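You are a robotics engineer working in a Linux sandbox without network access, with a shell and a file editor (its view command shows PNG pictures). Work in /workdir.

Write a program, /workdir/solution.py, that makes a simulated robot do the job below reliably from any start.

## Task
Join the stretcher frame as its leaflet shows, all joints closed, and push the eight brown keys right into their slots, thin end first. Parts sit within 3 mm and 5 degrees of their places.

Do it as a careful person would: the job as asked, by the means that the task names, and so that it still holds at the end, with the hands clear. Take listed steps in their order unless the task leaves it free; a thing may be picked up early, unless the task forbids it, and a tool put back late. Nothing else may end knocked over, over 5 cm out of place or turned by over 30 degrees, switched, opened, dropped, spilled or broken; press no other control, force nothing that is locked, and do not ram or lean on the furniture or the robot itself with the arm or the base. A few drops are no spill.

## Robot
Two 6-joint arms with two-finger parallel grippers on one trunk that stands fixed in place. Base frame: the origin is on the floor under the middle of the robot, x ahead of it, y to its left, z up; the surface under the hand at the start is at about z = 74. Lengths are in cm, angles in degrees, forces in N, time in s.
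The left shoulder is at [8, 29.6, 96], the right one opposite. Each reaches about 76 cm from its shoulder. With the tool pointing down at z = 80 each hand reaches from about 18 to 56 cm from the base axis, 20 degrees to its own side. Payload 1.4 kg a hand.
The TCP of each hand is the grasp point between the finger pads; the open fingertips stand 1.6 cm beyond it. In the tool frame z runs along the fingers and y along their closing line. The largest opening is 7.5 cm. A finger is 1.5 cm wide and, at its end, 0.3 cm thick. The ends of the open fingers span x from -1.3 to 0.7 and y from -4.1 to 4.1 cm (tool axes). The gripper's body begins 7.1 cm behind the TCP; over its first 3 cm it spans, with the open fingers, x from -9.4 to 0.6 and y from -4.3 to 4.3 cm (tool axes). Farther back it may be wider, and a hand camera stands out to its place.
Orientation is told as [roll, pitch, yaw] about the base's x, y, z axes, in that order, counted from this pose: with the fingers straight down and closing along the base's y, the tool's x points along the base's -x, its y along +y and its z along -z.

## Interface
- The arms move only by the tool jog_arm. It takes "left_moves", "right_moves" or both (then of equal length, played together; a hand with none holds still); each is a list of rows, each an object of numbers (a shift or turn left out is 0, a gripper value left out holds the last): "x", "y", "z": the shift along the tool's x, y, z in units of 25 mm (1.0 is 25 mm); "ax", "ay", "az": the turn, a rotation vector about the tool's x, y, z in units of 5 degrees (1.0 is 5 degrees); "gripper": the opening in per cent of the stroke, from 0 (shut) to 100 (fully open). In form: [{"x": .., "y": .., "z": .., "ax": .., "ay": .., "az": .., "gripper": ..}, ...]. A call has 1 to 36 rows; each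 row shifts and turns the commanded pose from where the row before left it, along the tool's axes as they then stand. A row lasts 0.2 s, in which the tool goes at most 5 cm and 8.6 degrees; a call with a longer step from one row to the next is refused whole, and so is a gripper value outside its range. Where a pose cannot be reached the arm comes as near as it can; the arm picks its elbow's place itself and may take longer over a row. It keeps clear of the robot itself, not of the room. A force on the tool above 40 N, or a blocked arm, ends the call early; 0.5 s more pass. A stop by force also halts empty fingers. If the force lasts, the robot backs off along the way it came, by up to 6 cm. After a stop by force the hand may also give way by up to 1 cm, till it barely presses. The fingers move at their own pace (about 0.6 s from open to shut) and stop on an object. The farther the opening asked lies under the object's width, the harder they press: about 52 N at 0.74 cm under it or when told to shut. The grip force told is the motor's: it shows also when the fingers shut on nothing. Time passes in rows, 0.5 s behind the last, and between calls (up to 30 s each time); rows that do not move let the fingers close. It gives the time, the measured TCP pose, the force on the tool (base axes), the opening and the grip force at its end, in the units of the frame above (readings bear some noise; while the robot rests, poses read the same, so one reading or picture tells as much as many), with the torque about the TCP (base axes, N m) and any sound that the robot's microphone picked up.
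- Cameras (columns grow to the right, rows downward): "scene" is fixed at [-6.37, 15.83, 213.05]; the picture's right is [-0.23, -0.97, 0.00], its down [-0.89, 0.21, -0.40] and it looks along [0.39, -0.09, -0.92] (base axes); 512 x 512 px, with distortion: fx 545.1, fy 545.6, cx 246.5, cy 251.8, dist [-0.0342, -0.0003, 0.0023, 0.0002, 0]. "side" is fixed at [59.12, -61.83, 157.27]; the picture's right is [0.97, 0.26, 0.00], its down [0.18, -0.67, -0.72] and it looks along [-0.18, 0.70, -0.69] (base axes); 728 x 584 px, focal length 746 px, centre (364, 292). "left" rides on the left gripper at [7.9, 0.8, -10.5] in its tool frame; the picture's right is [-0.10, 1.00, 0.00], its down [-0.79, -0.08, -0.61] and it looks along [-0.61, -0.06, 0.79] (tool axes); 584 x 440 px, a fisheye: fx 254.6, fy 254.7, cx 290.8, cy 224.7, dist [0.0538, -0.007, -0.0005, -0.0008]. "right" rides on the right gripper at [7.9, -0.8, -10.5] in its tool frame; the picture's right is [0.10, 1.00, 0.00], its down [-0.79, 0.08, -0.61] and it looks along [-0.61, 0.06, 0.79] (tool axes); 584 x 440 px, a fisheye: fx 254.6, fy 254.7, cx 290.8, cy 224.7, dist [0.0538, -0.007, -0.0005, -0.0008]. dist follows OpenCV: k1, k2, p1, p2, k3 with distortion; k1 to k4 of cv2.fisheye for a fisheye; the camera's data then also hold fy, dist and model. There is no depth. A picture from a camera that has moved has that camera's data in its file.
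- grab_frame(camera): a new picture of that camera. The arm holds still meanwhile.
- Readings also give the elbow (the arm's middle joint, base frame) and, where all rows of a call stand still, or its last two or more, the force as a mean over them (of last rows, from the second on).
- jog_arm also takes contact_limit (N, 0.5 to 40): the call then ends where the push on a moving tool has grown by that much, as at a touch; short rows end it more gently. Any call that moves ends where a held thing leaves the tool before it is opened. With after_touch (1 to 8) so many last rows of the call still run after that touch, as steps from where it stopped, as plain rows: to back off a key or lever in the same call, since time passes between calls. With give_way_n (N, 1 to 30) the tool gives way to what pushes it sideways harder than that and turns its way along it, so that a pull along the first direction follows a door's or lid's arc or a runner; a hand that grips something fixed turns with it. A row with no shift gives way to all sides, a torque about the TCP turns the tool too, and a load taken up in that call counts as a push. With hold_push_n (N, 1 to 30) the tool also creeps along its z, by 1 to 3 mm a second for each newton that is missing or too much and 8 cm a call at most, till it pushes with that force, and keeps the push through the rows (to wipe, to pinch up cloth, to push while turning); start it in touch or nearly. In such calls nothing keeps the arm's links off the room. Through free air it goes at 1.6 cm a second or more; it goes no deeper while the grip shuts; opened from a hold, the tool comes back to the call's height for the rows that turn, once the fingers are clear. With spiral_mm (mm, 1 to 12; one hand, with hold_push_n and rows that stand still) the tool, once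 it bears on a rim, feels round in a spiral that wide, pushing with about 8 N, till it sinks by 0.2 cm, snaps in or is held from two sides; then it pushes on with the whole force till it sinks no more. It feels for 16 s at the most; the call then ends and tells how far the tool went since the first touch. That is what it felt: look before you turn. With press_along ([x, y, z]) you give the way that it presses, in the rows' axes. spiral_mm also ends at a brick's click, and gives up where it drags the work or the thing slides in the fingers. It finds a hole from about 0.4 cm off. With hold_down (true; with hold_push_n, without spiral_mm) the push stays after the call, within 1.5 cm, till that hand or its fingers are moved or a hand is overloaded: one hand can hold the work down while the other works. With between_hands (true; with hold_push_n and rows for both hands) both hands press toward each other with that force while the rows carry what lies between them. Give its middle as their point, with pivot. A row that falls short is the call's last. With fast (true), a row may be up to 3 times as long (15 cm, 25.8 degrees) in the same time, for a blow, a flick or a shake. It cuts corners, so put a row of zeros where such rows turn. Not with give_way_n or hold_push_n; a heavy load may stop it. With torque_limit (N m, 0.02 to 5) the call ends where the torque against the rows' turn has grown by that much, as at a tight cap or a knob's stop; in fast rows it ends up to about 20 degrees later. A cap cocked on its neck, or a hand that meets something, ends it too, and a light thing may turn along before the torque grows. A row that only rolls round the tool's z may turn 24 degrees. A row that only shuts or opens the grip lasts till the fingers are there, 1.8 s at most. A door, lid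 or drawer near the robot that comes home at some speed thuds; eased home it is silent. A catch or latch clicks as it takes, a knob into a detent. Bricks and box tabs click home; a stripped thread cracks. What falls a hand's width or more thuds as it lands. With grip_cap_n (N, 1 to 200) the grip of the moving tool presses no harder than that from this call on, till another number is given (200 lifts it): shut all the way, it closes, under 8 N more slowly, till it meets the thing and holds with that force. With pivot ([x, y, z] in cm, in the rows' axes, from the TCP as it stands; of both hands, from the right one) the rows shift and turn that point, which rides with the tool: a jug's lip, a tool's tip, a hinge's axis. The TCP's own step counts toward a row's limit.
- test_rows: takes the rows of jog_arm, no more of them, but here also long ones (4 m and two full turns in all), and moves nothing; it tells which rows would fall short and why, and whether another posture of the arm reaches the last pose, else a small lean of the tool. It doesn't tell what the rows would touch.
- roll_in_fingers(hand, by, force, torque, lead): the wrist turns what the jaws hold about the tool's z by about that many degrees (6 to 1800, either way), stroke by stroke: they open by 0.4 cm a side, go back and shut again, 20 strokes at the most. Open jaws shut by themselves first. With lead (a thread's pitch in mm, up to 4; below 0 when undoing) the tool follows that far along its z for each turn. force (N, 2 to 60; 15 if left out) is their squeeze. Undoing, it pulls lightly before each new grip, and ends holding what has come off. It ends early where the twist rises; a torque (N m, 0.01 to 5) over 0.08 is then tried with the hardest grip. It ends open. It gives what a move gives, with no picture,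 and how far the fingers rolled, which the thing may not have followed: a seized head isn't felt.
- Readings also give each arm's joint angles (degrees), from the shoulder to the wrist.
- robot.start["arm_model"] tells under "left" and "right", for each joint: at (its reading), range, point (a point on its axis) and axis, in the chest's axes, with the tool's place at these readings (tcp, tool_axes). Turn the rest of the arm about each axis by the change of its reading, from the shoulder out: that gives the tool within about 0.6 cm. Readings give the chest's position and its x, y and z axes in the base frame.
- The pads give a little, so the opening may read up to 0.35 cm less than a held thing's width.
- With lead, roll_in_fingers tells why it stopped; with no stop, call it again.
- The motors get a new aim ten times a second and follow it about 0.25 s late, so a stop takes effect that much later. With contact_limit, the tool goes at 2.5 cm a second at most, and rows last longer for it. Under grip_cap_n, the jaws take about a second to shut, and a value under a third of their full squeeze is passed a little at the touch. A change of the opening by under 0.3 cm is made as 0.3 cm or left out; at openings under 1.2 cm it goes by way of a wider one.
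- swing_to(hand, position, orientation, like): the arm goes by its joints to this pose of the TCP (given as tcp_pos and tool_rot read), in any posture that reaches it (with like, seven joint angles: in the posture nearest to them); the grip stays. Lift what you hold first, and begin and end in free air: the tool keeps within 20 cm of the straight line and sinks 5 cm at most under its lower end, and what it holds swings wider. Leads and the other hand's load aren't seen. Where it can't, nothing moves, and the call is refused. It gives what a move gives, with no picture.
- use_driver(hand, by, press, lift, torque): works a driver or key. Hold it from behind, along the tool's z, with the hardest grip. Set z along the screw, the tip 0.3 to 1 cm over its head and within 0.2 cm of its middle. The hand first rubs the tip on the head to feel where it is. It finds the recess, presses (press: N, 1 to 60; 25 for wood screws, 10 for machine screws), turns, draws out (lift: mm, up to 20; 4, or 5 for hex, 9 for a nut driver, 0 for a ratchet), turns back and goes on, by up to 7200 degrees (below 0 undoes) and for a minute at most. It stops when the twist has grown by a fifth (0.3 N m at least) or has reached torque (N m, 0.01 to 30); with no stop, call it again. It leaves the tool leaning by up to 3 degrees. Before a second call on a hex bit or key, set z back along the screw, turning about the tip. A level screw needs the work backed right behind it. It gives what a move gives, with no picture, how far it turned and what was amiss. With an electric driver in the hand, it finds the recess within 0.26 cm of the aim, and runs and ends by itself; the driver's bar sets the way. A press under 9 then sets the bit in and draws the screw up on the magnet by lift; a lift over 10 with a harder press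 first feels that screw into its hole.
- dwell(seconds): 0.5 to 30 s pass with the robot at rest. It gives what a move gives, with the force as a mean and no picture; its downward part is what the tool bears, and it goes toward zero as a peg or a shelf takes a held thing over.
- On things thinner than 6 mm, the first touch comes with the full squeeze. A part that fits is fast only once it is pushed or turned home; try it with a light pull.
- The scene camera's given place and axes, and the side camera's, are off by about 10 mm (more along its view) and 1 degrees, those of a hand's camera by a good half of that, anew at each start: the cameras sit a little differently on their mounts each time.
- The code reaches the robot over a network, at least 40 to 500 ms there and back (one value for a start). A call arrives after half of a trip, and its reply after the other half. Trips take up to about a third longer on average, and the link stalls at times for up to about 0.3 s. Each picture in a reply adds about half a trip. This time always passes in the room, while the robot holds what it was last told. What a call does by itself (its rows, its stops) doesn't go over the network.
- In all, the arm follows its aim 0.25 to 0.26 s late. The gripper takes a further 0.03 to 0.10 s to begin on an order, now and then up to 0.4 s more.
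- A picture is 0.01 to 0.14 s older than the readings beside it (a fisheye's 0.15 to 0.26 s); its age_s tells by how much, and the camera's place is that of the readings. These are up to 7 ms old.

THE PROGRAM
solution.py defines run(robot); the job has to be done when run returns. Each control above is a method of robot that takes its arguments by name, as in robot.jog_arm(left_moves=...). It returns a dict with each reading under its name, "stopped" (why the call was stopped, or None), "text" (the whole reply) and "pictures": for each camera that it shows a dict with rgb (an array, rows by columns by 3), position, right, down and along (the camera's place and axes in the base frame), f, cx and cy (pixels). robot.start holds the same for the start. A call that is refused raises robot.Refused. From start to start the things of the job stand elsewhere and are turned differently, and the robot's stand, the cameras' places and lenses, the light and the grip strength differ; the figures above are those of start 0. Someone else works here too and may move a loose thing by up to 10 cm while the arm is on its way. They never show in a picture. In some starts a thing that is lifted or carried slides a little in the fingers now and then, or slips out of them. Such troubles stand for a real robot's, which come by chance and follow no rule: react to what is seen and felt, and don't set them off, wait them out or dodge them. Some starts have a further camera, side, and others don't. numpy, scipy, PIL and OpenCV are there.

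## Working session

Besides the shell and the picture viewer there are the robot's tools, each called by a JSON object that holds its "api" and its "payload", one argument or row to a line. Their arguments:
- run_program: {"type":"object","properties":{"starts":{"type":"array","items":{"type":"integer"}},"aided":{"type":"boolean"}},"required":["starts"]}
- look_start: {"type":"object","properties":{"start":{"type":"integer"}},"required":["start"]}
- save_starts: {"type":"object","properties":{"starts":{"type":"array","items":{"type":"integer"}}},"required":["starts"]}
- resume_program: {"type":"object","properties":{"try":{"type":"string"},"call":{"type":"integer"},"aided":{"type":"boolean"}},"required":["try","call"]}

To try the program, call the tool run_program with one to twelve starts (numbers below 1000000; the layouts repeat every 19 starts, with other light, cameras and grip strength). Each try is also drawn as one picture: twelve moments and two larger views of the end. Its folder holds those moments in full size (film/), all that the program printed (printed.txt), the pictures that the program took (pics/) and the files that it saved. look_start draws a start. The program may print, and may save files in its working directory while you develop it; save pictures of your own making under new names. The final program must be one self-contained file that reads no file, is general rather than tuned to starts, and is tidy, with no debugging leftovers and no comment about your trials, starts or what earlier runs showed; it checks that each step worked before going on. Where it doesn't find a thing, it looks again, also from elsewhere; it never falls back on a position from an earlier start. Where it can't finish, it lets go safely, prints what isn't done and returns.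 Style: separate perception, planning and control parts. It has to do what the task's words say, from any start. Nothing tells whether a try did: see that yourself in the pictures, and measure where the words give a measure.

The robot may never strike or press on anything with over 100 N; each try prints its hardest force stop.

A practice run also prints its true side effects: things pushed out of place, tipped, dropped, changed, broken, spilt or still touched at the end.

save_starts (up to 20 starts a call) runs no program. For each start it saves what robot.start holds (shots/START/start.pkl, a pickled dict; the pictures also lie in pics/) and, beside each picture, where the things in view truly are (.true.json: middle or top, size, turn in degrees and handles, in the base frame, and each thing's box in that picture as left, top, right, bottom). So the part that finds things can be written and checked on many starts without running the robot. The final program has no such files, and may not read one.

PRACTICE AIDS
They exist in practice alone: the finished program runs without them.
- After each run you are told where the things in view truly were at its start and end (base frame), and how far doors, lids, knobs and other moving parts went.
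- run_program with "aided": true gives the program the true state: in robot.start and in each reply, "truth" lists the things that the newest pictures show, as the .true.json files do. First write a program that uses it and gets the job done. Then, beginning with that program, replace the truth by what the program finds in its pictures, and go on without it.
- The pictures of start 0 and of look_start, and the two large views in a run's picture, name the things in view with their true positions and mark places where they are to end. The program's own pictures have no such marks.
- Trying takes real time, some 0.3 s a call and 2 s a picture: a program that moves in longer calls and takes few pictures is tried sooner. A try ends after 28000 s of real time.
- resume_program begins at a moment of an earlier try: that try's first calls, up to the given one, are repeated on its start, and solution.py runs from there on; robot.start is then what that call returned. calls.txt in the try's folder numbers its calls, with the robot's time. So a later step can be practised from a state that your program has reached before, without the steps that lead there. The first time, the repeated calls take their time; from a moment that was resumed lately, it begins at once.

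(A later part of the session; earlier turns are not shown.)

```bash
cd /workdir && cat dev/lib.py dev/devtools.py dev/exlib.py dev/ex5.py dev/ex7.py dev/ex8.py dev/ex9.py dev/mont.py dev/crop.py lay.py
```

```text
import glob,os,pickle,json,sys,time
def source(upto='99'):
    return ''.join(open(f).read() for f in sorted(glob.glob('/workdir/src/*.py')) if os.path.basename(f)[:2]<=upto)
exec(compile(source(os.environ.get('UPTO','99')),'solution','exec'))
def draw(view,bodies,outline=None,sc=2,crop=None):
    im=cv2.resize(view.rgb.astype(np.uint8)[...,::-1],None,fx=sc,fy=sc,interpolation=cv2.INTER_CUBIC)
    o=outline or Outline(view,bodies)
    px=view.pixels(o.points(view,bodies))
    g=getattr(o,'good',np.ones(len(px),bool))
    for p,k in zip(px,g):
        cv2.circle(im,tuple(np.rint(((p+.5)*sc-.5)*16).astype(int).tolist()),16,(255,0,0) if k else (0,0,255),-1,cv2.LINE_AA,4)
    if crop: im=im[crop[1]*sc:crop[3]*sc,crop[0]*sc:crop[2]*sc]
    return im
def grid(ims,cols):
    H=max(i.shape[0] for i in ims);W=max(i.shape[1] for i in ims)
    ims=[cv2.copyMakeBorder(i,0,H-i.shape[0],0,W-i.shape[1],0) for i in ims]
    while len(ims)%cols: ims.append(np.zeros_like(ims[0]))
    return np.vstack([np.hstack(ims[i:i+cols]) for i in range(0,len(ims),cols)])
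def true_pose(t):
    n=t['name'];x,y,z=t['centre'];a=t['yaw']
    if n in('stamped stretcher bar','long stretcher bar'): return 'long',flat(x,y,BAR_Z,a+180)
    if n=='short stretcher bar': return 'short',flat(x,y,BAR_Z,a-90)
    if n=='cross brace': return 'brace',flat(x,y,BAR_Z,a+90)
    if n=='canvas key': return 'key',flat(x,y,75.87,a+90)
    if n=='key rest': return 'rack',flat(x,y,74,a+90)
    return None,None
def read_pose(r,h): return pose(r[h+'_tcp_pos'],Rotation.from_euler('xyz',r[h+'_tool_rot'],degrees=True).as_matrix()@TOOL_DOWN)
np.set_printoptions(precision=2,suppress=True,linewidth=170)
import pickle,time,json,io,os,sys,traceback
np.set_printoptions(precision=2,suppress=True,linewidth=200)
LOG=open('log.txt','w',buffering=1)
def say(*a): print(*a,file=LOG)
def true_pose(t):
    n=t['name'];x,y,z=t['centre'];a=t['yaw']
    if n=='stamped stretcher bar': return 'long',flat(x,y,BAR_Z,a+180)
    if n=='long stretcher bar': return 'long',flat(x,y,BAR_Z,a+180)
    if n=='short stretcher bar': return 'short',flat(x,y,BAR_Z,a-90)
    if n=='cross brace': return 'brace',flat(x,y,BAR_Z,a+90)
    if n=='canvas key': return 'key',flat(x,y,75.87,a+90)
    if n=='key rest': return 'rack',flat(x,y,74,a+90)
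    return None,None
class Spy:
    def __init__(s,robot): s.robot=robot;s.n=0;s.start=robot.start;s.Refused=robot.Refused;s.last=robot.start;s.truth=None
    def __getattr__(s,name):
        f=getattr(s.robot,name)
        def g(**k):
            s.n+=1;r=f(**k);s.truth=r.get('truth') or s.truth
            if name=='jog_arm':
                s.last=r;h='left' if 'left_moves' in k else 'right'
                extra=[l for l in r['text'].split('\n') if not l.startswith(('left_','right_','chest','clock','left joints','right joints'))]
                say(f"   #{s.n} {h[0]} n={len(k[h+'_moves'])} t={r['clock']} p={r[h+'_tcp_pos']} r={r[h+'_tool_rot']} F={r[h+'_ft_force']} w={r[h+'_grip_width']} g={r[h+'_grip_force']}",{a:b for a,b in k.items() if 'moves' not in a} or '',extra or '')
            return r
        return g
def dump(view,name):
    im=cv2.resize(view.rgb.astype(np.uint8)[...,::-1],None,fx=2,fy=2,interpolation=cv2.INTER_CUBIC)
    o=getattr(view,'outline',None)
    if o is not None and hasattr(o,'target'):
        for p,k in zip(o.target-o.error[:,None]*o.normals,o.good):
            cv2.circle(im,tuple(np.rint(((p+.5)*2-.5)*16).astype(int).tolist()),14,(255,0,0) if k else (0,0,255),-1,cv2.LINE_AA,4)
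    os.makedirs('fit',exist_ok=True);cv2.imwrite(f'fit/{name}.jpg',im)
def pp(p): 
    e=Rotation.from_matrix(p[:3,:3]).as_euler('xyz',degrees=True);return f'[{p[0,3]:.2f} {p[1,3]:.2f} {p[2,3]:.2f} | {e[0]:.1f} {e[1]:.1f} {e[2]:.1f}]'
class _P(pickle.Pickler):
    def persistent_id(s,o):
        if isinstance(o,Spy): return ('robot',)
        if isinstance(o,type) and globals().get(o.__name__) is o and o.__module__==World.__module__: return ('g',o.__name__)
class _U(pickle.Unpickler):
    def persistent_load(s,p): return s.robot if p[0]=='robot' else globals()[p[1]]
def checkpoint(robot,name,state):
    os.makedirs('ck',exist_ok=True)
    with open(f'ck/{robot.n:04d}_{name}.pkl','wb') as f: _P(f).dump((robot.n,state))
def restore(robot,path):
    u=_U(open(path,'rb'));u.robot=robot;robot.n,state=u.load();return state
def down(p,yaw,lean=(0,0,0)): return pose(p,rot(lean)@rot((0,0,yaw))@TOOL_DOWN)
def looker(robot,W):
    def look(h,fix=True):
        t=time.time();pic=robot.grab_frame(camera=h)['pictures'][h];v,bad=W.observe(h,pic)
        for b in bad:
            if fix and not b.holder and b.kind!='key' and b.share<.2 and b.shown>40 and len(bad)<3:
                c=[p for k,p in map(true_pose,robot.truth) if k==b.kind and all(norm(p[:2,3]-o.pose[:2,3])>1.5 for o in W.things if o is not b and o.kind==k)]
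                if c: W.put(b,min(c,key=lambda p:norm(p[:2,3]-b.pose[:2,3])),(.1,.1,.003,.02,.02,.7));say('REFOUND',b.kind,pp(b.pose));v,bad=W.observe(h,pic);break
        dump(v,f'{robot.n:03d}_{h}')
        say(f'look {robot.n} {h}',[(t.kind[0],t.matched,t.shown) for t in W.things if t.shown and (t.kind!='key' or t.holder)],'bad',[b.kind for b in bad],f'{time.time()-t:.1f}s')
    return look
def leaned(arm,p,rel,lean):
    b=arm.model.kinematics.base;az=np.degrees(np.arctan2(p[1]-b[1],p[0]-b[0]))
    return pose(p,rot((0,0,az))@rot((0,-lean,0))@rot((0,0,rel))@TOOL_DOWN)
def down(p,yaw,lean=(0,0,0)): return pose(p,rot(lean)@rot((0,0,yaw))@TOOL_DOWN)
def run(robot):
    robot=Spy(robot);W=World(robot.start);A={h:Arm(robot,W,h) for h in HANDS};L,R=A['left'],A['right']
    SH=dict(long=long_shape(),short=short_shape(3.2,1),brace=short_shape(2.6,0),key=key_shape(),rack=rack_shape())
    for t in robot.start['truth']:
        k,p=true_pose(t)
        if k: W.add(Thing(k,SH[k],p),(.1,.1,.003,.02,.02,.5))
    for h in HANDS: say(W.calibrate_mount(h,robot.start['pictures'][h]))
    def look(h,fix=True):
        t=time.time();pic=robot.grab_frame(camera=h)['pictures'][h];v,bad=W.observe(h,pic)
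        for b in bad:
            if fix and not b.holder and b.kind!='key' and b.share<.2 and b.shown>40:
                c=[p for k,p in map(true_pose,robot.truth) if k==b.kind and all(norm(p[:2,3]-o.pose[:2,3])>1.5 for o in W.things if o is not b and o.kind==k)]
                if c: W.put(b,min(c,key=lambda p:norm(p[:2,3]-b.pose[:2,3])),(.1,.1,.003,.02,.02,.7));say('REFOUND',b.kind,pp(b.pose));v,bad=W.observe(h,pic);break
        dump(v,f'{robot.n:03d}_{h}')
        say(f'look {robot.n} {h}',[(t.kind[0],t.matched,t.shown) for t in W.things if t.shown and t.kind!='key'],'bad',[b.kind for b in bad],f'{time.time()-t:.1f}s')
    for h in HANDS: W.observe(h,robot.start['pictures'][h])
    L.move(down((30,40,92),0))
    for p,y in(((40,-12,86),-40),((42,-5,85),80),((38,0,84),10),((44,-10,83),40)): R.move(down(p,y));look('right')
    R.move(down((30,-25,92),0))
    for p,y in(((42,25,86),50),((40,15,84),-20),((42,10,85),-90),((35,5,84),-60)): L.move(down(p,y));look('left')
    L.move(down((30,30,92),0))
    long,short=W.things[1],W.things[2];say(pp(long.pose),pp(short.pose))
    if abs(wrap(yaw_of(short.pose)))>90 and short.pose[0,3]<1e9: F=flat(0,0,0,180) if abs(wrap(yaw_of(short.pose)-20))>100 else np.eye(4)
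    else: F=np.eye(4)
    G=F@pose((-1.5,0,0.3),TOOL_DOWN)
    R.move(shifted(short.pose@G,(0,0,8)));look('right');say(pp(short.pose))
    R.grip(5.0);R.move(shifted(short.pose@G,(0,0,4)));look('right');R.move(short.pose@G,speed=1.5);R.settle(short.pose@G);say('err',difference(R.tool,short.pose@G));look('right')
    R.grip(0);W.attach([short],R.model);W.loosen([short],(.1,.15,.05,.5,.5,1),R.tool);look('right');say(pp(short.pose),pp(short.grip))
    def goal(gap,z=0): return long.pose@flat(CORNER_AT*np.sign(-long.pose[1,0]),1.6+6.8+gap,z,90)@F
    def rel(): return pp(inverse(goal(0)@F)@short.pose@F)
    R.move(shifted(R.tool,(0,0,5)),speed=1.5);look('right')
    R.move(goal(3.2,5)@inverse(short.grip),goal(3.2,.5)@inverse(short.grip),speed=1.5);look('right');say(rel())
    for i in range(2):
        T=goal(2.6,.03)@inverse(short.grip);R.move(T,speed=.5);R.settle(T);look('right');say('rel',rel(),pp(short.grip))
    checkpoint(robot,'aim',(W,A,long,short,F))
    d=-(goal(0)@F)[:3,0]
    for i in range(8):
        R.nudge(d*.4);W.loosen([long],(.2,.2,0,0,0,1));W.loosen([short],(.05,.02,.05,.2,.5,.2),R.tool);look('right');say('rel',rel(),'long',pp(long.pose))
    checkpoint(robot,'in',(W,A,long,short,F))
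def run(robot):
    robot=Spy(robot);W,A,long,short,F=restore(robot,'/workdir/runs/008_start14/ck/0078_out.pkl');L,R=A['left'],A['right'];look=looker(robot,W)
    def goal(gap,z=0): return long.pose@flat(CORNER_AT*np.sign(-long.pose[1,0]),1.6+6.8+gap,z,90)@F
    def rel(): return pp(inverse(goal(0)@F)@short.pose@F)
    def loose():
        W.loosen([long],(.2,.1,0,0,0,1));W.loosen([short],(.2,.1,0,0,0,1))
    c=long.pose@flat(CORNER_AT*np.sign(-long.pose[1,0]),0,0);x,y=c[:2,3]
    L.grip(0);R.grip(0)
    R.move(shifted(R.tool,(0,0,3)),leaned(R,(x+20,y,82),60,15))
    L.move(leaned(L,(x-4,y+10,86),0,30),leaned(L,(x-4,y,82),-30,30));look('left')
    T=leaned(L,(x-3.2,y+.8,76.5),-30,30);L.move(T,speed=1);L.settle(T)
    T=leaned(R,(x+18.3,y+.2,76.7),60,15);R.move(T,speed=1);R.settle(T);look('right');look('left')
    for i in range(16):
        R.nudge(np.array((-.3,0,0)));say('   L',L.robot.last['left_ft_force'],L.robot.last['left_tcp_pos'])
        if i<5: loose();look('left');say('rel',rel())
        if R.force[0]>28 or R.stopped: break
    loose();look('left');look('right');say('rel',rel())
    R.nudge(np.array((2.5,0,0)));L.nudge(np.array((-1,0,0)));R.move(shifted(R.tool,(0,0,5)));L.move(shifted(L.tool,(0,0,8)),down((30,25,90),0))
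    G=F@pose((-1.5,0,0.3),TOOL_DOWN);R.grip(5)
    R.move(shifted(short.pose@G,(0,0,5)));loose();look('right');say('rel',rel());R.move(short.pose@G,speed=1.5);R.settle(short.pose@G)
    R.grip(0);W.attach([short],R.model);W.loosen([short],(.1,.15,.05,.5,.5,1),R.tool);look('right')
    d=-(goal(0)@F)[:3,0]
    for s in (-.5,-.5,-.5,.7,.7):
        R.nudge(d*s);W.loosen([long],(.3,.1,0,0,0,1));W.loosen([short],(.05,.02,.05,.2,.5,.2),R.tool);look('right');say('rel',rel(),'long',pp(long.pose))
    R.grip(5.5);W.detach([short]);W.loosen([short],(.1,.1,.05,.5,.5,1));W.rest([short]);R.move(shifted(R.tool,(0,0,5)));look('right');say('rel',rel())
    checkpoint(robot,'pressed',(W,A,long,short,F))
    key=[t for t in W.things if t.kind=='key'][0]
    def tk(): return min((t['centre'] for t in robot.truth if t['name']=='canvas key'),key=lambda c:norm(c-key.pose[:3,3]))
    G=pose((-1.4,0,1.6-0.12),rot((0,0,180))@TOOL_DOWN)
    R.grip(3.2);R.move(shifted(key.pose@G,(0,0,3)));look('right');R.move(shifted(key.pose@G,(0,0,.6)),speed=1);look('right');R.move(key.pose@G,speed=1);R.settle(key.pose@G);look('right');say('err',difference(R.tool,key.pose@G))
    R.grip(0);W.attach([key],R.model);W.loosen([key],(.05,.1,.03,1,1,3),R.tool);look('right');say(pp(key.grip),pp(key.pose),tk())
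    R.move(shifted(R.tool,(0,0,4.5)),speed=1);W.loosen([key],(.03,.02,.03,1,1,1),R.tool);look('right');say(pp(key.grip),pp(key.pose),tk())
    def kgoal(depth,z=0): return long.pose@flat(LONG_SLOT_AT*np.sign(-long.pose[1,0]),1.6+KEY_HALF-depth,z,-90)
    def krel(): return pp(inverse(kgoal(0))@key.pose),pp(key.pose),tk()
    R.move(kgoal(-1,4.5)@inverse(key.grip));look('right');R.move(kgoal(-1.2)@inverse(key.grip),speed=1);look('right');say('krel',krel())
    for i in range(2):
        T=kgoal(-.6+.3*i)@inverse(key.grip);R.move(T,speed=.5);R.settle(T);look('right');say('krel',krel(),pp(key.grip))
    checkpoint(robot,'kaim',(W,A,long,short,F,key))
    d=kgoal(0)[:3,0]
    for i in range(9):
        e=difference(kgoal(0),key.pose)[:3];e-=d*(e@d)
        R.nudge(d*.35+.7*e);W.loosen([long,short],(.2,.1,0,0,0,1));W.loosen([short],(.1,.1,0,0,0,.5));W.loosen([key],(.05,.02,.05,.5,1,.5),R.tool);look('right');say('krel',krel(),'long',pp(long.pose))
    checkpoint(robot,'kin',(W,A,long,short,F,key))
def run(robot):
    robot=Spy(robot);W,A,long,short,F=restore(robot,'/workdir/runs/010_start14/ck/0142_pressed.pkl');L,R=A['left'],A['right'];look=looker(robot,W)
    key=[t for t in W.things if t.kind=='key'][0]
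    def tk(): return min((t['centre'] for t in robot.truth if t['name']=='canvas key'),key=lambda c:norm(c-key.pose[:3,3]))
    G=pose((-2.2,0,1.6-0.5),rot((0,0,180))@TOOL_DOWN)
    R.grip(3.2);R.move(shifted(key.pose@G,(0,0,3)));look('right');T=shifted(key.pose@G,(0,0,1.1));R.move(T,speed=1);R.settle(T);look('right');R.nudge(difference(key.pose@G,R.tool)[:3],speed=.3);R.settle(key.pose@G,.1,.6);look('right');say('err',difference(R.tool,key.pose@G),pp(key.pose),tk())
    R.grip(0);W.attach([key],R.model);W.loosen([key],(.05,.1,.03,1,1,3),R.tool);look('right');say(pp(key.grip),pp(key.pose),tk())
    for i in range(5):
        R.nudge(np.array((0,0,.23)));say(pp(key.pose),tk())
    R.move(shifted(R.tool,(0,0,3.5)),speed=1);W.loosen([key],(.03,.02,.03,1,1,1),R.tool);look('right');say(pp(key.grip),pp(key.pose),tk())
    def kgoal(depth,z=0): return long.pose@flat(LONG_SLOT_AT*np.sign(-long.pose[1,0]),1.6+KEY_HALF-depth,z,-90)
    def krel(): return pp(inverse(kgoal(0))@key.pose),pp(key.pose),tk()
    R.move(kgoal(-1,4.5)@inverse(key.grip));look('right');R.move(kgoal(-1.2)@inverse(key.grip),speed=1);look('right');say('krel',krel())
    d=kgoal(0)[:3,0]
    def step(a):
        e=difference(kgoal(0),key.pose);e[:3]-=d*(e[:3]@d)
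        R.nudge(np.r_[d*a,0,0,0]+.7*e)
    for i in range(3):
        step(.3);look('right');say('krel',krel(),pp(key.grip))
    checkpoint(robot,'kaim',(W,A,long,short,F,key))
    for i in range(10):
        step(.35);W.loosen([long,short],(.2,.1,0,0,0,1));W.loosen([short],(.1,.1,0,0,0,.5));W.loosen([key],(.05,.02,.05,.5,1,.5),R.tool);look('right');say('krel',krel(),'long',pp(long.pose))
        checkpoint(robot,'kin',(W,A,long,short,F,key))
def run(robot):
    robot=Spy(robot);W,A,long,short,F,key=restore(robot,'/workdir/runs/012_start14/ck/0201_scan.pkl');L,R=A['left'],A['right'];look=looker(robot,W)
    def tk(): return min((t['centre'] for t in robot.truth if t['name']=='canvas key'),key=lambda c:norm(c-key.pose[:3,3]))
    def kgoal(depth,z=0): return long.pose@flat(LONG_SLOT_AT*np.sign(-long.pose[1,0]),1.6+KEY_HALF-depth,z,-90)
    def krel(): return pp(inverse(kgoal(0))@key.pose),pp(key.pose),tk()
    d=kgoal(0)[:3,0]
    def lk(k=1):
        W.loosen([long],(.2,.1,0,0,0,1));W.loosen([short],(.2,.1,0,0,0,1));W.loosen([key],k*np.array((.02,.02,.02,.3,.5,.5)),R.tool);look('right');say('krel',krel(),'long',pp(long.pose))
    R.nudge(-UP*.35-d*.1);lk()
    R.grip(0,5);lk(3)
    for i in range(9):
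        R.nudge(d*.35);lk(2)
    R.grip(3);W.detach([key]);R.move(shifted(R.tool,(0,0,4)),speed=1);lk(5)
    checkpoint(robot,'half',(W,A,long,short,F,key))
    R.grip(7.5)
    head=apply(key.pose,(-KEY_HALF,0,0));back=apply(kgoal(0),(KEY_HALF+3.2,0,0));say('span',norm(head-back))
    T=down((head+back)/2,yaw_of(long.pose)+180);T[2,3]=76.3
    R.move(shifted(T,(0,0,4.5)));look('right');R.move(T,speed=.7);R.settle(T,.1,1);look('right')
    for f in (3,5,8,12,18,25,35,200):
        R.grip(0,f);say('SQUEEZE',f,R.opening)
    R.grip(7.5);R.move(shifted(R.tool,(0,0,4.5)),speed=1)
    W.put(key,kgoal(8.18-5.9),(.5,.1,.03,.5,1,2));lk(3);lk(1)
    checkpoint(robot,'squeezed',(W,A,long,short,F,key))
import sys,cv2,numpy as np
# usage: mont.py out cols scale files...
out,cols,sc=sys.argv[1],int(sys.argv[2]),float(sys.argv[3])
ims=[]
for f in sys.argv[4:]:
    im=cv2.imread(f); im=cv2.resize(im,None,fx=sc,fy=sc,interpolation=cv2.INTER_CUBIC if sc>1 else cv2.INTER_AREA)
    cv2.putText(im,f.split('/')[-1][:-4],(3,14),0,0.5,(0,255,255),1); ims.append(im)
H=max(i.shape[0] for i in ims);W=max(i.shape[1] for i in ims)
ims=[cv2.copyMakeBorder(i,0,H-i.shape[0],0,W-i.shape[1],0) for i in ims]
while len(ims)%cols: ims.append(np.zeros_like(ims[0]))
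cv2.imwrite(out,np.vstack([np.hstack(ims[i:i+cols]) for i in range(0,len(ims),cols)]))
import sys,cv2,numpy as np
# crop.py out scale cols file:x0,y0,x1,y1 ...
out,sc,cols=sys.argv[1],float(sys.argv[2]),int(sys.argv[3]); ims=[]
for a in sys.argv[4:]:
    f,b=a.split(':'); x0,y0,x1,y1=map(int,b.split(','))
    im=cv2.resize(cv2.imread(f)[y0:y1,x0:x1],None,fx=sc,fy=sc,interpolation=cv2.INTER_CUBIC); ims.append(im)
H=max(i.shape[0] for i in ims);W=max(i.shape[1] for i in ims)
ims=[cv2.copyMakeBorder(i,0,H-i.shape[0],0,W-i.shape[1],0) for i in ims]
while len(ims)%cols: ims.append(np.zeros_like(ims[0]))
cv2.imwrite(out,np.vstack([np.hstack(ims[i:i+cols]) for i in range(0,len(ims),cols)]))
import json,glob,pickle,sys
for s in range(19):
    d=pickle.load(open(f'shots/{s}/start.pkl','rb'))
    th={}
    for f in glob.glob(f'shots/{s}/pics/*.true.json'):
        for t in json.load(open(f))['things']:
            th[(t['name'],tuple(t['centre']))]=t
    print('==',s,'L',d['left_tcp_pos'],d['left_tool_rot'],'R',d['right_tcp_pos'],d['right_tool_rot'],'chest',d['chest position'],'scene',d['pictures']['scene']['position'],d['pictures']['scene']['f'], 'side' in d['pictures'] and d['pictures']['side']['position'])
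    keys=[]
    for (n,c),t in sorted(th.items()):
        if n=='canvas key': keys.append((c,t['yaw']))
        elif 'bar' in n or 'brace' in n: print('   ',n,c,t['size'],t['yaw'])
    print('    keys',len(keys),keys[0],keys[-1], set(k[1] for k in keys))
    print('    other',[(n,c) for (n,c) in th if not('bar' in n or 'brace' in n or 'key' in n)])
```

```bash
cd /workdir && python3 lay.py; ls shots/0 shots/0/pics; ls runs
```

```text
== 0 L [31.61, 23.88, 96.8] [0.3, -0.2, -0.2] R [29.48, -40.6, 96.67] [-0.4, 0.2, -0.3] chest [0.01, 0.0, 95.99] scene [ -6.37  15.83 213.05] 545.1 [ 59.12 -61.83 157.27]
    cross brace (45.0, 23.0, 75.7) [2.6, 18.0, 3.4] 84.0
    long stretcher bar (31.4, 15.6, 75.7) [40.0, 3.2, 3.4] 93.0
    short stretcher bar (48.7, 46.9, 75.7) [3.2, 18.0, 3.4] -33.0
    short stretcher bar (50.4, 9.7, 75.7) [3.2, 18.0, 3.4] 176.0
    stamped stretcher bar (63.6, 36.6, 75.7) [40.0, 3.2, 3.4] -105.0
    keys 8 ((39.1, -7.5, 75.9), -177.0) ((55.0, -14.7, 75.9), -177.0) {-177.0}
    other [('paint box', (48.8, -42.0, 75.3)), ('green small tube', (49.4, -35.4, 75.4)), ('yellow small tube', (49.4, -48.6, 75.4))]
== 1 L [30.2, 14.21, 101.53] [-0.5, -0.1, -0.2] R [27.27, -44.55, 96.7] [-0.3, 0.3, -0.3] chest [0.0, 0.0, 96.01] scene [ 19.2    5.72 193.08] 382.4 [ 37.9   81.52 165.31]
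    cross brace (50.2, 43.2, 75.7) [2.6, 18.0, 3.4] 89.0
    long stretcher bar (45.0, 16.0, 75.7) [40.0, 3.2, 3.4] 68.0
    short stretcher bar (49.1, 55.6, 75.7) [3.2, 18.0, 3.4] 87.0
    short stretcher bar (73.8, 50.9, 75.7) [3.2, 18.0, 3.4] -7.0
    stamped stretcher bar (67.3, 9.3, 75.7) [40.0, 3.2, 3.4] 89.0
    keys 8 ((39.6, -18.9, 75.9), 180.0) ((55.2, -10.9, 75.9), 180.0) {180.0}
    other [('paint box', (53.8, -42.0, 75.3)), ('yellow small tube', (54.4, -48.5, 75.4)), ('green small tube', (54.4, -35.4, 75.4))]
== 2 L [25.97, 8.36, 101.52] [-0.3, 0.1, -0.2] R [32.11, -23.03, 100.74] [0.3, -0.2, 0.3] chest [0.0, 0.01, 96.01] scene [ 32.31 -32.82 179.17] 429.9 [ 50.13  56.44 166.65]
    cross brace (64.7, 32.3, 75.7) [2.6, 18.0, 3.4] 132.0
    long stretcher bar (34.0, 1.1, 75.7) [40.0, 3.2, 3.4] 90.0
    short stretcher bar (43.1, 34.0, 75.7) [3.2, 18.0, 3.4] 103.0
    short stretcher bar (48.1, -5.4, 75.7) [3.2, 18.0, 3.4] 64.0
    stamped stretcher bar (61.9, 2.1, 75.7) [40.0, 3.2, 3.4] -91.0
    keys 8 ((39.5, -25.9, 75.9), -178.0) ((55.3, -33.4, 75.9), -178.0) {-178.0}
    other [('green small tube', (49.4, -50.4, 75.4)), ('black small tube', (54.6, -50.4, 75.4))]
== 3 L [29.98, 15.05, 96.71] [0.1, -0.4, -0.3] R [27.01, -44.64, 96.56] [-0.5, 0.0, -0.3] chest [-0.0, -0.01, 96.01] scene [  4.24  -1.79 218.44] 557.9 [ 53.6  -77.55 147.38]
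    cross brace (55.2, 39.6, 75.7) [2.6, 18.0, 3.4] -93.0
    long stretcher bar (25.6, 5.6, 75.7) [40.0, 3.2, 3.4] 88.0
    short stretcher bar (34.6, 39.1, 75.7) [3.2, 18.0, 3.4] -111.0
    short stretcher bar (39.2, 13.3, 75.7) [3.2, 18.0, 3.4] 83.0
    stamped stretcher bar (54.6, 14.2, 75.7) [40.0, 3.2, 3.4] -89.0
    keys 8 ((35.7, -18.6, 75.9), 177.0) ((51.7, -11.5, 75.9), 177.0) {177.0}
    other [('paint box', (43.8, -47.0, 75.3)), ('green small tube', (44.4, -40.4, 75.4)), ('yellow small tube', (44.4, -53.6, 75.4))]
== 4 L [36.69, 23.78, 96.87] [-0.5, -0.3, -0.3] R [30.97, -12.45, 96.88] [0.6, -0.1, 0.2] chest [0.01, 0.01, 96.01] scene [ 23.82  27.67 179.14] 436.5 [ -7.92 -78.45 215.86]
    cross brace (45.5, 16.6, 75.7) [2.6, 18.0, 3.4] -25.0
    long stretcher bar (30.7, 12.2, 75.7) [40.0, 3.2, 3.4] 89.0
    short stretcher bar (38.9, 43.3, 75.7) [3.2, 18.0, 3.4] -110.0
    short stretcher bar (59.9, 43.5, 75.7) [3.2, 18.0, 3.4] 18.0
    stamped stretcher bar (62.2, 9.4, 75.7) [40.0, 3.2, 3.4] -90.0
    keys 8 ((38.3, -7.8, 75.9), -175.0) ((54.5, -14.6, 75.9), -175.0) {-175.0}
    other [('green small tube', (49.4, -35.4, 75.4)), ('black small tube', (54.6, -35.4, 75.4))]
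== 5 L [26.64, 6.18, 96.88] [-0.5, -0.2, -0.3] R [23.33, -48.96, 96.74] [-0.5, 0.1, -0.4] chest [0.0, 0.01, 96.0] scene [ 17.12 -39.64 213.1 ] 679.2 [ 86.22 -78.27 140.02]
    cross brace (52.6, 3.3, 75.7) [2.6, 18.0, 3.4] 142.0
    long stretcher bar (30.4, -2.4, 75.7) [40.0, 3.2, 3.4] 88.0
    short stretcher bar (44.7, 30.9, 75.7) [3.2, 18.0, 3.4] 92.0
    short stretcher bar (54.7, 20.3, 75.7) [3.2, 18.0, 3.4] 92.0
    stamped stretcher bar (69.1, -4.3, 75.7) [40.0, 3.2, 3.4] 99.0
    keys 8 ((40.7, -23.6, 75.9), -156.0) ((58.2, -24.6, 75.9), -156.0) {-156.0}
    other [('green small tube', (49.4, -55.4, 75.4)), ('paint box', (48.8, -62.0, 75.3)), ('yellow small tube', (49.4, -68.6, 75.4))]
== 6 L [31.68, 23.51, 101.74] [-0.3, -0.1, -0.2] R [28.42, -43.01, 96.69] [-0.4, 0.4, -0.2] chest [-0.01, 0.01, 95.99] scene [ 25.28  23.07 184.72] 454.4 [ 62.95 -60.85 162.34]
    cross brace (45.4, 10.9, 75.7) [2.6, 18.0, 3.4] -52.0
    long stretcher bar (33.9, 18.3, 75.7) [40.0, 3.2, 3.4] 89.0
    short stretcher bar (37.5, 44.5, 75.7) [3.2, 18.0, 3.4] 76.0
    short stretcher bar (53.2, 30.2, 75.7) [3.2, 18.0, 3.4] -28.0
    stamped stretcher bar (66.9, 24.5, 75.7) [40.0, 3.2, 3.4] 98.0
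    keys 8 ((35.9, -13.0, 75.9), -159.0) ((53.3, -15.0, 75.9), -159.0) {-159.0}
    other [('green small tube', (49.4, -40.4, 75.4)), ('paint box', (48.8, -47.0, 75.3)), ('yellow small tube', (49.4, -53.6, 75.4))]
== 7 L [26.76, 5.36, 96.86] [-0.5, 0.1, -0.3] R [29.94, -14.84, 100.18] [0.4, -0.1, 0.2] chest [-0.01, 0.0, 96.0] scene [ 27.23  44.57 178.44] 469.5 [ 31.83  95.12 137.78]
    cross brace (59.8, 40.8, 75.7) [2.6, 18.0, 3.4] -109.0
    long stretcher bar (31.4, 14.6, 75.7) [40.0, 3.2, 3.4] 93.0
    short stretcher bar (39.6, 47.5, 75.7) [3.2, 18.0, 3.4] 125.0
    short stretcher bar (52.6, 12.4, 75.7) [3.2, 18.0, 3.4] -25.0
    stamped stretcher bar (64.6, -0.4, 75.7) [40.0, 3.2, 3.4] 100.0
    keys 8 ((38.2, -18.6, 75.9), 180.0) ((53.8, -10.7, 75.9), 180.0) {180.0}
    other [('green small tube', (49.4, -35.4, 75.4)), ('black small tube', (54.6, -35.4, 75.4))]
== 8 L [29.28, 41.07, 96.61] [0.5, 0.1, 0.2] R [21.86, -50.95, 96.84] [-0.5, 0.1, -0.3] chest [-0.01, -0.01, 96.0] scene [ 29.77  24.02 183.33] 490.7 [ 46.91 -87.3  143.31]
    cross brace (65.0, 30.5, 75.7) [2.6, 18.0, 3.4] 22.0
    long stretcher bar (35.0, 3.0, 75.7) [40.0, 3.2, 3.4] 91.0
    short stretcher bar (48.1, 29.3, 75.7) [3.2, 18.0, 3.4] 157.0
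    short stretcher bar (49.3, 8.8, 75.7) [3.2, 18.0, 3.4] 31.0
    stamped stretcher bar (67.5, -0.3, 75.7) [40.0, 3.2, 3.4] -73.0
    keys 8 ((43.7, -33.1, 75.9), -180.0) ((59.3, -25.1, 75.9), 180.0) {180.0, -180.0}
    other [('dipper cup', (39.0, 46.5, 75.7)), ('dipper cup', (47.0, 46.5, 75.7)), ('head rail', (39.0, 58.5, 74.6))]
== 9 L [30.67, 13.22, 98.96] [-0.3, -0.1, -0.2] R [30.38, -13.8, 99.15] [0.5, 0.0, 0.2] chest [0.01, 0.01, 96.0] scene [  9.7   31.15 179.14] 439.7 [-10.35 -75.89 226.74]
    cross brace (57.3, 39.1, 75.7) [2.6, 18.0, 3.4] 76.0
    long stretcher bar (31.5, 17.7, 75.7) [40.0, 3.2, 3.4] 93.0
    short stretcher bar (43.2, 47.9, 75.7) [3.2, 18.0, 3.4] 102.0
    short stretcher bar (47.3, 15.2, 75.7) [3.2, 18.0, 3.4] 73.0
    stamped stretcher bar (64.3, 7.3, 75.7) [40.0, 3.2, 3.4] 91.0
    keys 8 ((33.5, -15.4, 75.9), -174.0) ((49.9, -21.7, 75.9), -174.0) {-174.0}
    other [('green small tube', (49.4, -40.4, 75.4)), ('black small tube', (54.6, -40.4, 75.4))]
== 10 L [30.76, 12.88, 96.83] [-0.4, -0.1, -0.3] R [28.71, -16.93, 101.55] [0.2, 0.2, 0.3] chest [-0.0, -0.01, 96.01] scene [ 28.55  23.4  183.6 ] 400.7 [  2.57 -92.19 216.71]
    cross brace (72.9, 43.8, 75.7) [2.6, 18.0, 3.4] 77.0
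    long stretcher bar (42.9, 13.4, 75.7) [40.0, 3.2, 3.4] 79.0
    short stretcher bar (40.1, 45.8, 75.7) [3.2, 18.0, 3.4] 94.0
    short stretcher bar (43.2, 38.5, 75.7) [3.2, 18.0, 3.4] -89.0
    stamped stretcher bar (65.2, -2.2, 75.7) [40.0, 3.2, 3.4] -80.0
    keys 8 ((34.7, -20.1, 75.9), 179.0) ((50.4, -12.3, 75.9), 179.0) {179.0}
    other [('green small tube', (49.4, -40.4, 75.4)), ('black small tube', (54.6, -40.4, 75.4))]
== 11 L [30.68, 13.18, 96.76] [-0.3, 0.0, -0.3] R [34.71, -18.86, 96.77] [0.3, -0.1, 0.3] chest [-0.0, -0.02, 96.0] scene [ 18.41  41.65 207.69] 672.1 [ 29.42  86.19 134.95]
    cross brace (58.5, 41.9, 75.7) [2.6, 18.0, 3.4] 19.0
    long stretcher bar (34.3, -6.2, 75.7) [40.0, 3.2, 3.4] 92.0
    short stretcher bar (37.1, 39.2, 75.7) [3.2, 18.0, 3.4] 165.0
    short stretcher bar (49.3, 15.5, 75.7) [3.2, 18.0, 3.4] 134.0
    stamped stretcher bar (64.0, 10.1, 75.7) [40.0, 3.2, 3.4] -79.0
    keys 8 ((43.7, -23.1, 75.9), -180.0) ((59.3, -15.1, 75.9), 180.0) {180.0, -180.0}
    other [('green small tube', (54.4, -40.4, 75.4)), ('black small tube', (59.6, -40.4, 75.4))]
== 12 L [29.86, 14.92, 99.41] [-0.4, 0.0, -0.2] R [28.1, -43.73, 96.81] [-0.4, 0.0, -0.4] chest [0.02, 0.02, 96.0] scene [ 13.17  28.7  182.64] 429.6 [-36.36  66.26 233.44]
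    cross brace (40.7, 37.6, 75.7) [2.6, 18.0, 3.4] 101.0
    long stretcher bar (27.6, 24.7, 75.7) [40.0, 3.2, 3.4] 90.0
    short stretcher bar (40.8, 21.0, 75.7) [3.2, 18.0, 3.4] -65.0
    short stretcher bar (49.5, 51.7, 75.7) [3.2, 18.0, 3.4] 121.0
    stamped stretcher bar (55.9, 17.9, 75.7) [40.0, 3.2, 3.4] -94.0
    keys 8 ((40.6, -18.8, 75.9), 180.0) ((56.2, -10.9, 75.9), 180.0) {180.0}
    other [('paint box', (43.8, -42.0, 75.3)), ('yellow small tube', (44.4, -48.6, 75.4)), ('green small tube', (44.4, -35.4, 75.4))]
== 13 L [30.24, 38.75, 96.73] [0.4, 0.2, 0.4] R [29.81, -25.87, 99.88] [0.3, -0.1, 0.2] chest [0.01, 0.0, 95.99] scene [ 20.3   29.56 211.62] 634.8 [-17.66  77.14 225.3 ]
    cross brace (63.2, 32.3, 75.7) [2.6, 18.0, 3.4] 8.0
    long stretcher bar (35.2, -0.3, 75.7) [40.0, 3.2, 3.4] 90.0
    short stretcher bar (45.3, -0.6, 75.7) [3.2, 18.0, 3.4] 30.0
    short stretcher bar (50.1, 33.5, 75.7) [3.2, 18.0, 3.4] -10.0
    stamped stretcher bar (67.3, -15.2, 75.7) [40.0, 3.2, 3.4] 90.0
    keys 8 ((43.9, -31.0, 75.9), 176.0) ((60.0, -24.1, 75.9), 176.0) {176.0}
    other [('dipper cup', (39.0, 46.5, 75.7)), ('dipper cup', (47.0, 46.5, 75.7)), ('head rail', (39.0, 58.5, 74.6))]
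== 14 L [32.08, 9.44, 96.78] [-0.4, -0.1, -0.2] R [34.88, -18.77, 96.71] [-0.1, -0.4, 0.3] chest [0.01, -0.02, 95.99] scene [ 83.3   -1.33 210.92] 679.2 [  39.38 -103.75  156.97]
    cross brace (48.4, 19.1, 75.7) [2.6, 18.0, 3.4] -100.0
    long stretcher bar (31.0, 9.9, 75.7) [40.0, 3.2, 3.4] 92.0
    short stretcher bar (45.4, 30.0, 75.7) [3.2, 18.0, 3.4] 121.0
    short stretcher bar (47.4, -0.1, 75.7) [3.2, 18.0, 3.4] 63.0
    stamped stretcher bar (62.6, 10.1, 75.7) [40.0, 3.2, 3.4] -92.0
    keys 8 ((39.8, -18.7, 75.9), -174.0) ((56.2, -24.9, 75.9), -174.0) {-174.0}
    other [('green small tube', (49.4, -45.4, 75.4)), ('black small tube', (54.6, -45.4, 75.4))]
== 15 L [25.26, 47.11, 101.09] [0.5, 0.1, 0.3] R [30.57, -13.47, 96.74] [0.3, -0.1, 0.3] chest [0.01, 0.0, 96.01] scene [ 30.99  20.26 182.36] 470.0 [ 20.82 -79.61 172.99]
    cross brace (72.9, 24.8, 75.7) [2.6, 18.0, 3.4] -177.0
    long stretcher bar (59.1, 28.1, 75.7) [40.0, 3.2, 3.4] 92.0
    short stretcher bar (38.5, 28.9, 75.7) [3.2, 18.0, 3.4] -15.0
    short stretcher bar (48.5, 27.9, 75.7) [3.2, 18.0, 3.4] 166.0
    stamped stretcher bar (64.7, 14.9, 75.7) [40.0, 3.2, 3.4] -91.0
    keys 8 ((38.5, -9.6, 75.9), -177.0) ((54.5, -16.8, 75.9), -177.0) {-177.0}
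    other [('dipper cup', (39.0, 61.5, 75.7)), ('dipper cup', (47.0, 61.5, 75.7))]
== 16 L [27.24, -1.5, 96.77] [-0.5, 0.0, -0.3] R [30.41, -34.89, 96.74] [-0.3, 0.1, 0.2] chest [-0.02, -0.0, 96.01] scene [ 28.78  20.38 176.28] 464.1 [ 24.57  68.29 136.91]
    cross brace (71.7, 24.3, 75.7) [2.6, 18.0, 3.4] -109.0
    long stretcher bar (43.0, -5.2, 75.7) [40.0, 3.2, 3.4] -93.0
    short stretcher bar (54.5, -11.9, 75.7) [3.2, 18.0, 3.4] -24.0
    short stretcher bar (56.1, 21.3, 75.7) [3.2, 18.0, 3.4] -161.0
    stamped stretcher bar (70.5, -4.1, 75.7) [40.0, 3.2, 3.4] -92.0
    keys 8 ((43.2, -38.9, 75.9), 178.0) ((59.0, -31.4, 75.9), 178.0) {178.0}
    other [('green small tube', (54.4, -55.4, 75.4)), ('black small tube', (59.6, -55.4, 75.4))]
== 17 L [27.04, 44.55, 99.83] [0.4, -0.1, 0.5] R [24.87, -47.5, 96.6] [-0.5, 0.2, -0.2] chest [-0.02, -0.02, 96.0] scene [ 43.51  11.12 185.12] 443.3 [ -4.63 111.17 209.62]
    cross brace (50.8, 18.9, 75.7) [2.6, 18.0, 3.4] -159.0
    long stretcher bar (35.7, 7.6, 75.7) [40.0, 3.2, 3.4] 83.0
    short stretcher bar (40.5, 31.5, 75.7) [3.2, 18.0, 3.4] -90.0
    short stretcher bar (43.4, 41.1, 75.7) [3.2, 18.0, 3.4] 92.0
    stamped stretcher bar (62.4, 5.4, 75.7) [40.0, 3.2, 3.4] -87.0
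    keys 8 ((38.0, -20.4, 75.9), -173.0) ((54.5, -26.4, 75.9), -173.0) {-173.0}
    other [('dipper cup', (34.0, 51.5, 75.7)), ('dipper cup', (42.0, 51.5, 75.7)), ('head rail', (34.0, 63.5, 74.6))]
== 18 L [26.84, 4.95, 96.76] [-0.4, 0.1, -0.2] R [33.37, -26.84, 98.74] [-0.2, -0.2, 0.1] chest [-0.02, 0.01, 96.0] scene [ 36.38  21.27 176.61] 420.7 [ 51.93  92.82 171.02]
    cross brace (52.3, -0.8, 75.7) [2.6, 18.0, 3.4] -39.0
    long stretcher bar (35.0, -2.9, 75.7) [40.0, 3.2, 3.4] 90.0
    short stretcher bar (49.5, 15.1, 75.7) [3.2, 18.0, 3.4] -83.0
    short stretcher bar (56.2, 28.8, 75.7) [3.2, 18.0, 3.4] 161.0
    stamped stretcher bar (63.5, -4.3, 75.7) [40.0, 3.2, 3.4] -92.0
    keys 8 ((41.0, -37.8, 75.9), 178.0) ((56.9, -30.3, 75.9), 178.0) {178.0}
    other [('green small tube', (54.4, -55.4, 75.4)), ('dipper cup', (39.0, 41.5, 75.7))]
shots/0:
pics
start.pkl

shots/0/pics:
000_left.json
000_left.png
000_left.true.json
000_right.json
000_right.png
000_right.true.json
000_scene.json
000_scene.png
000_scene.true.json
000_side.json
000_side.png
000_side.true.json
002_start14
003_start14
004_start14
005_start0
005_start14
006_start14
007_start14
008_start14
009_start14
010_start14
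011_start14
012_start14
013_start14
014_start22
014_start3
```

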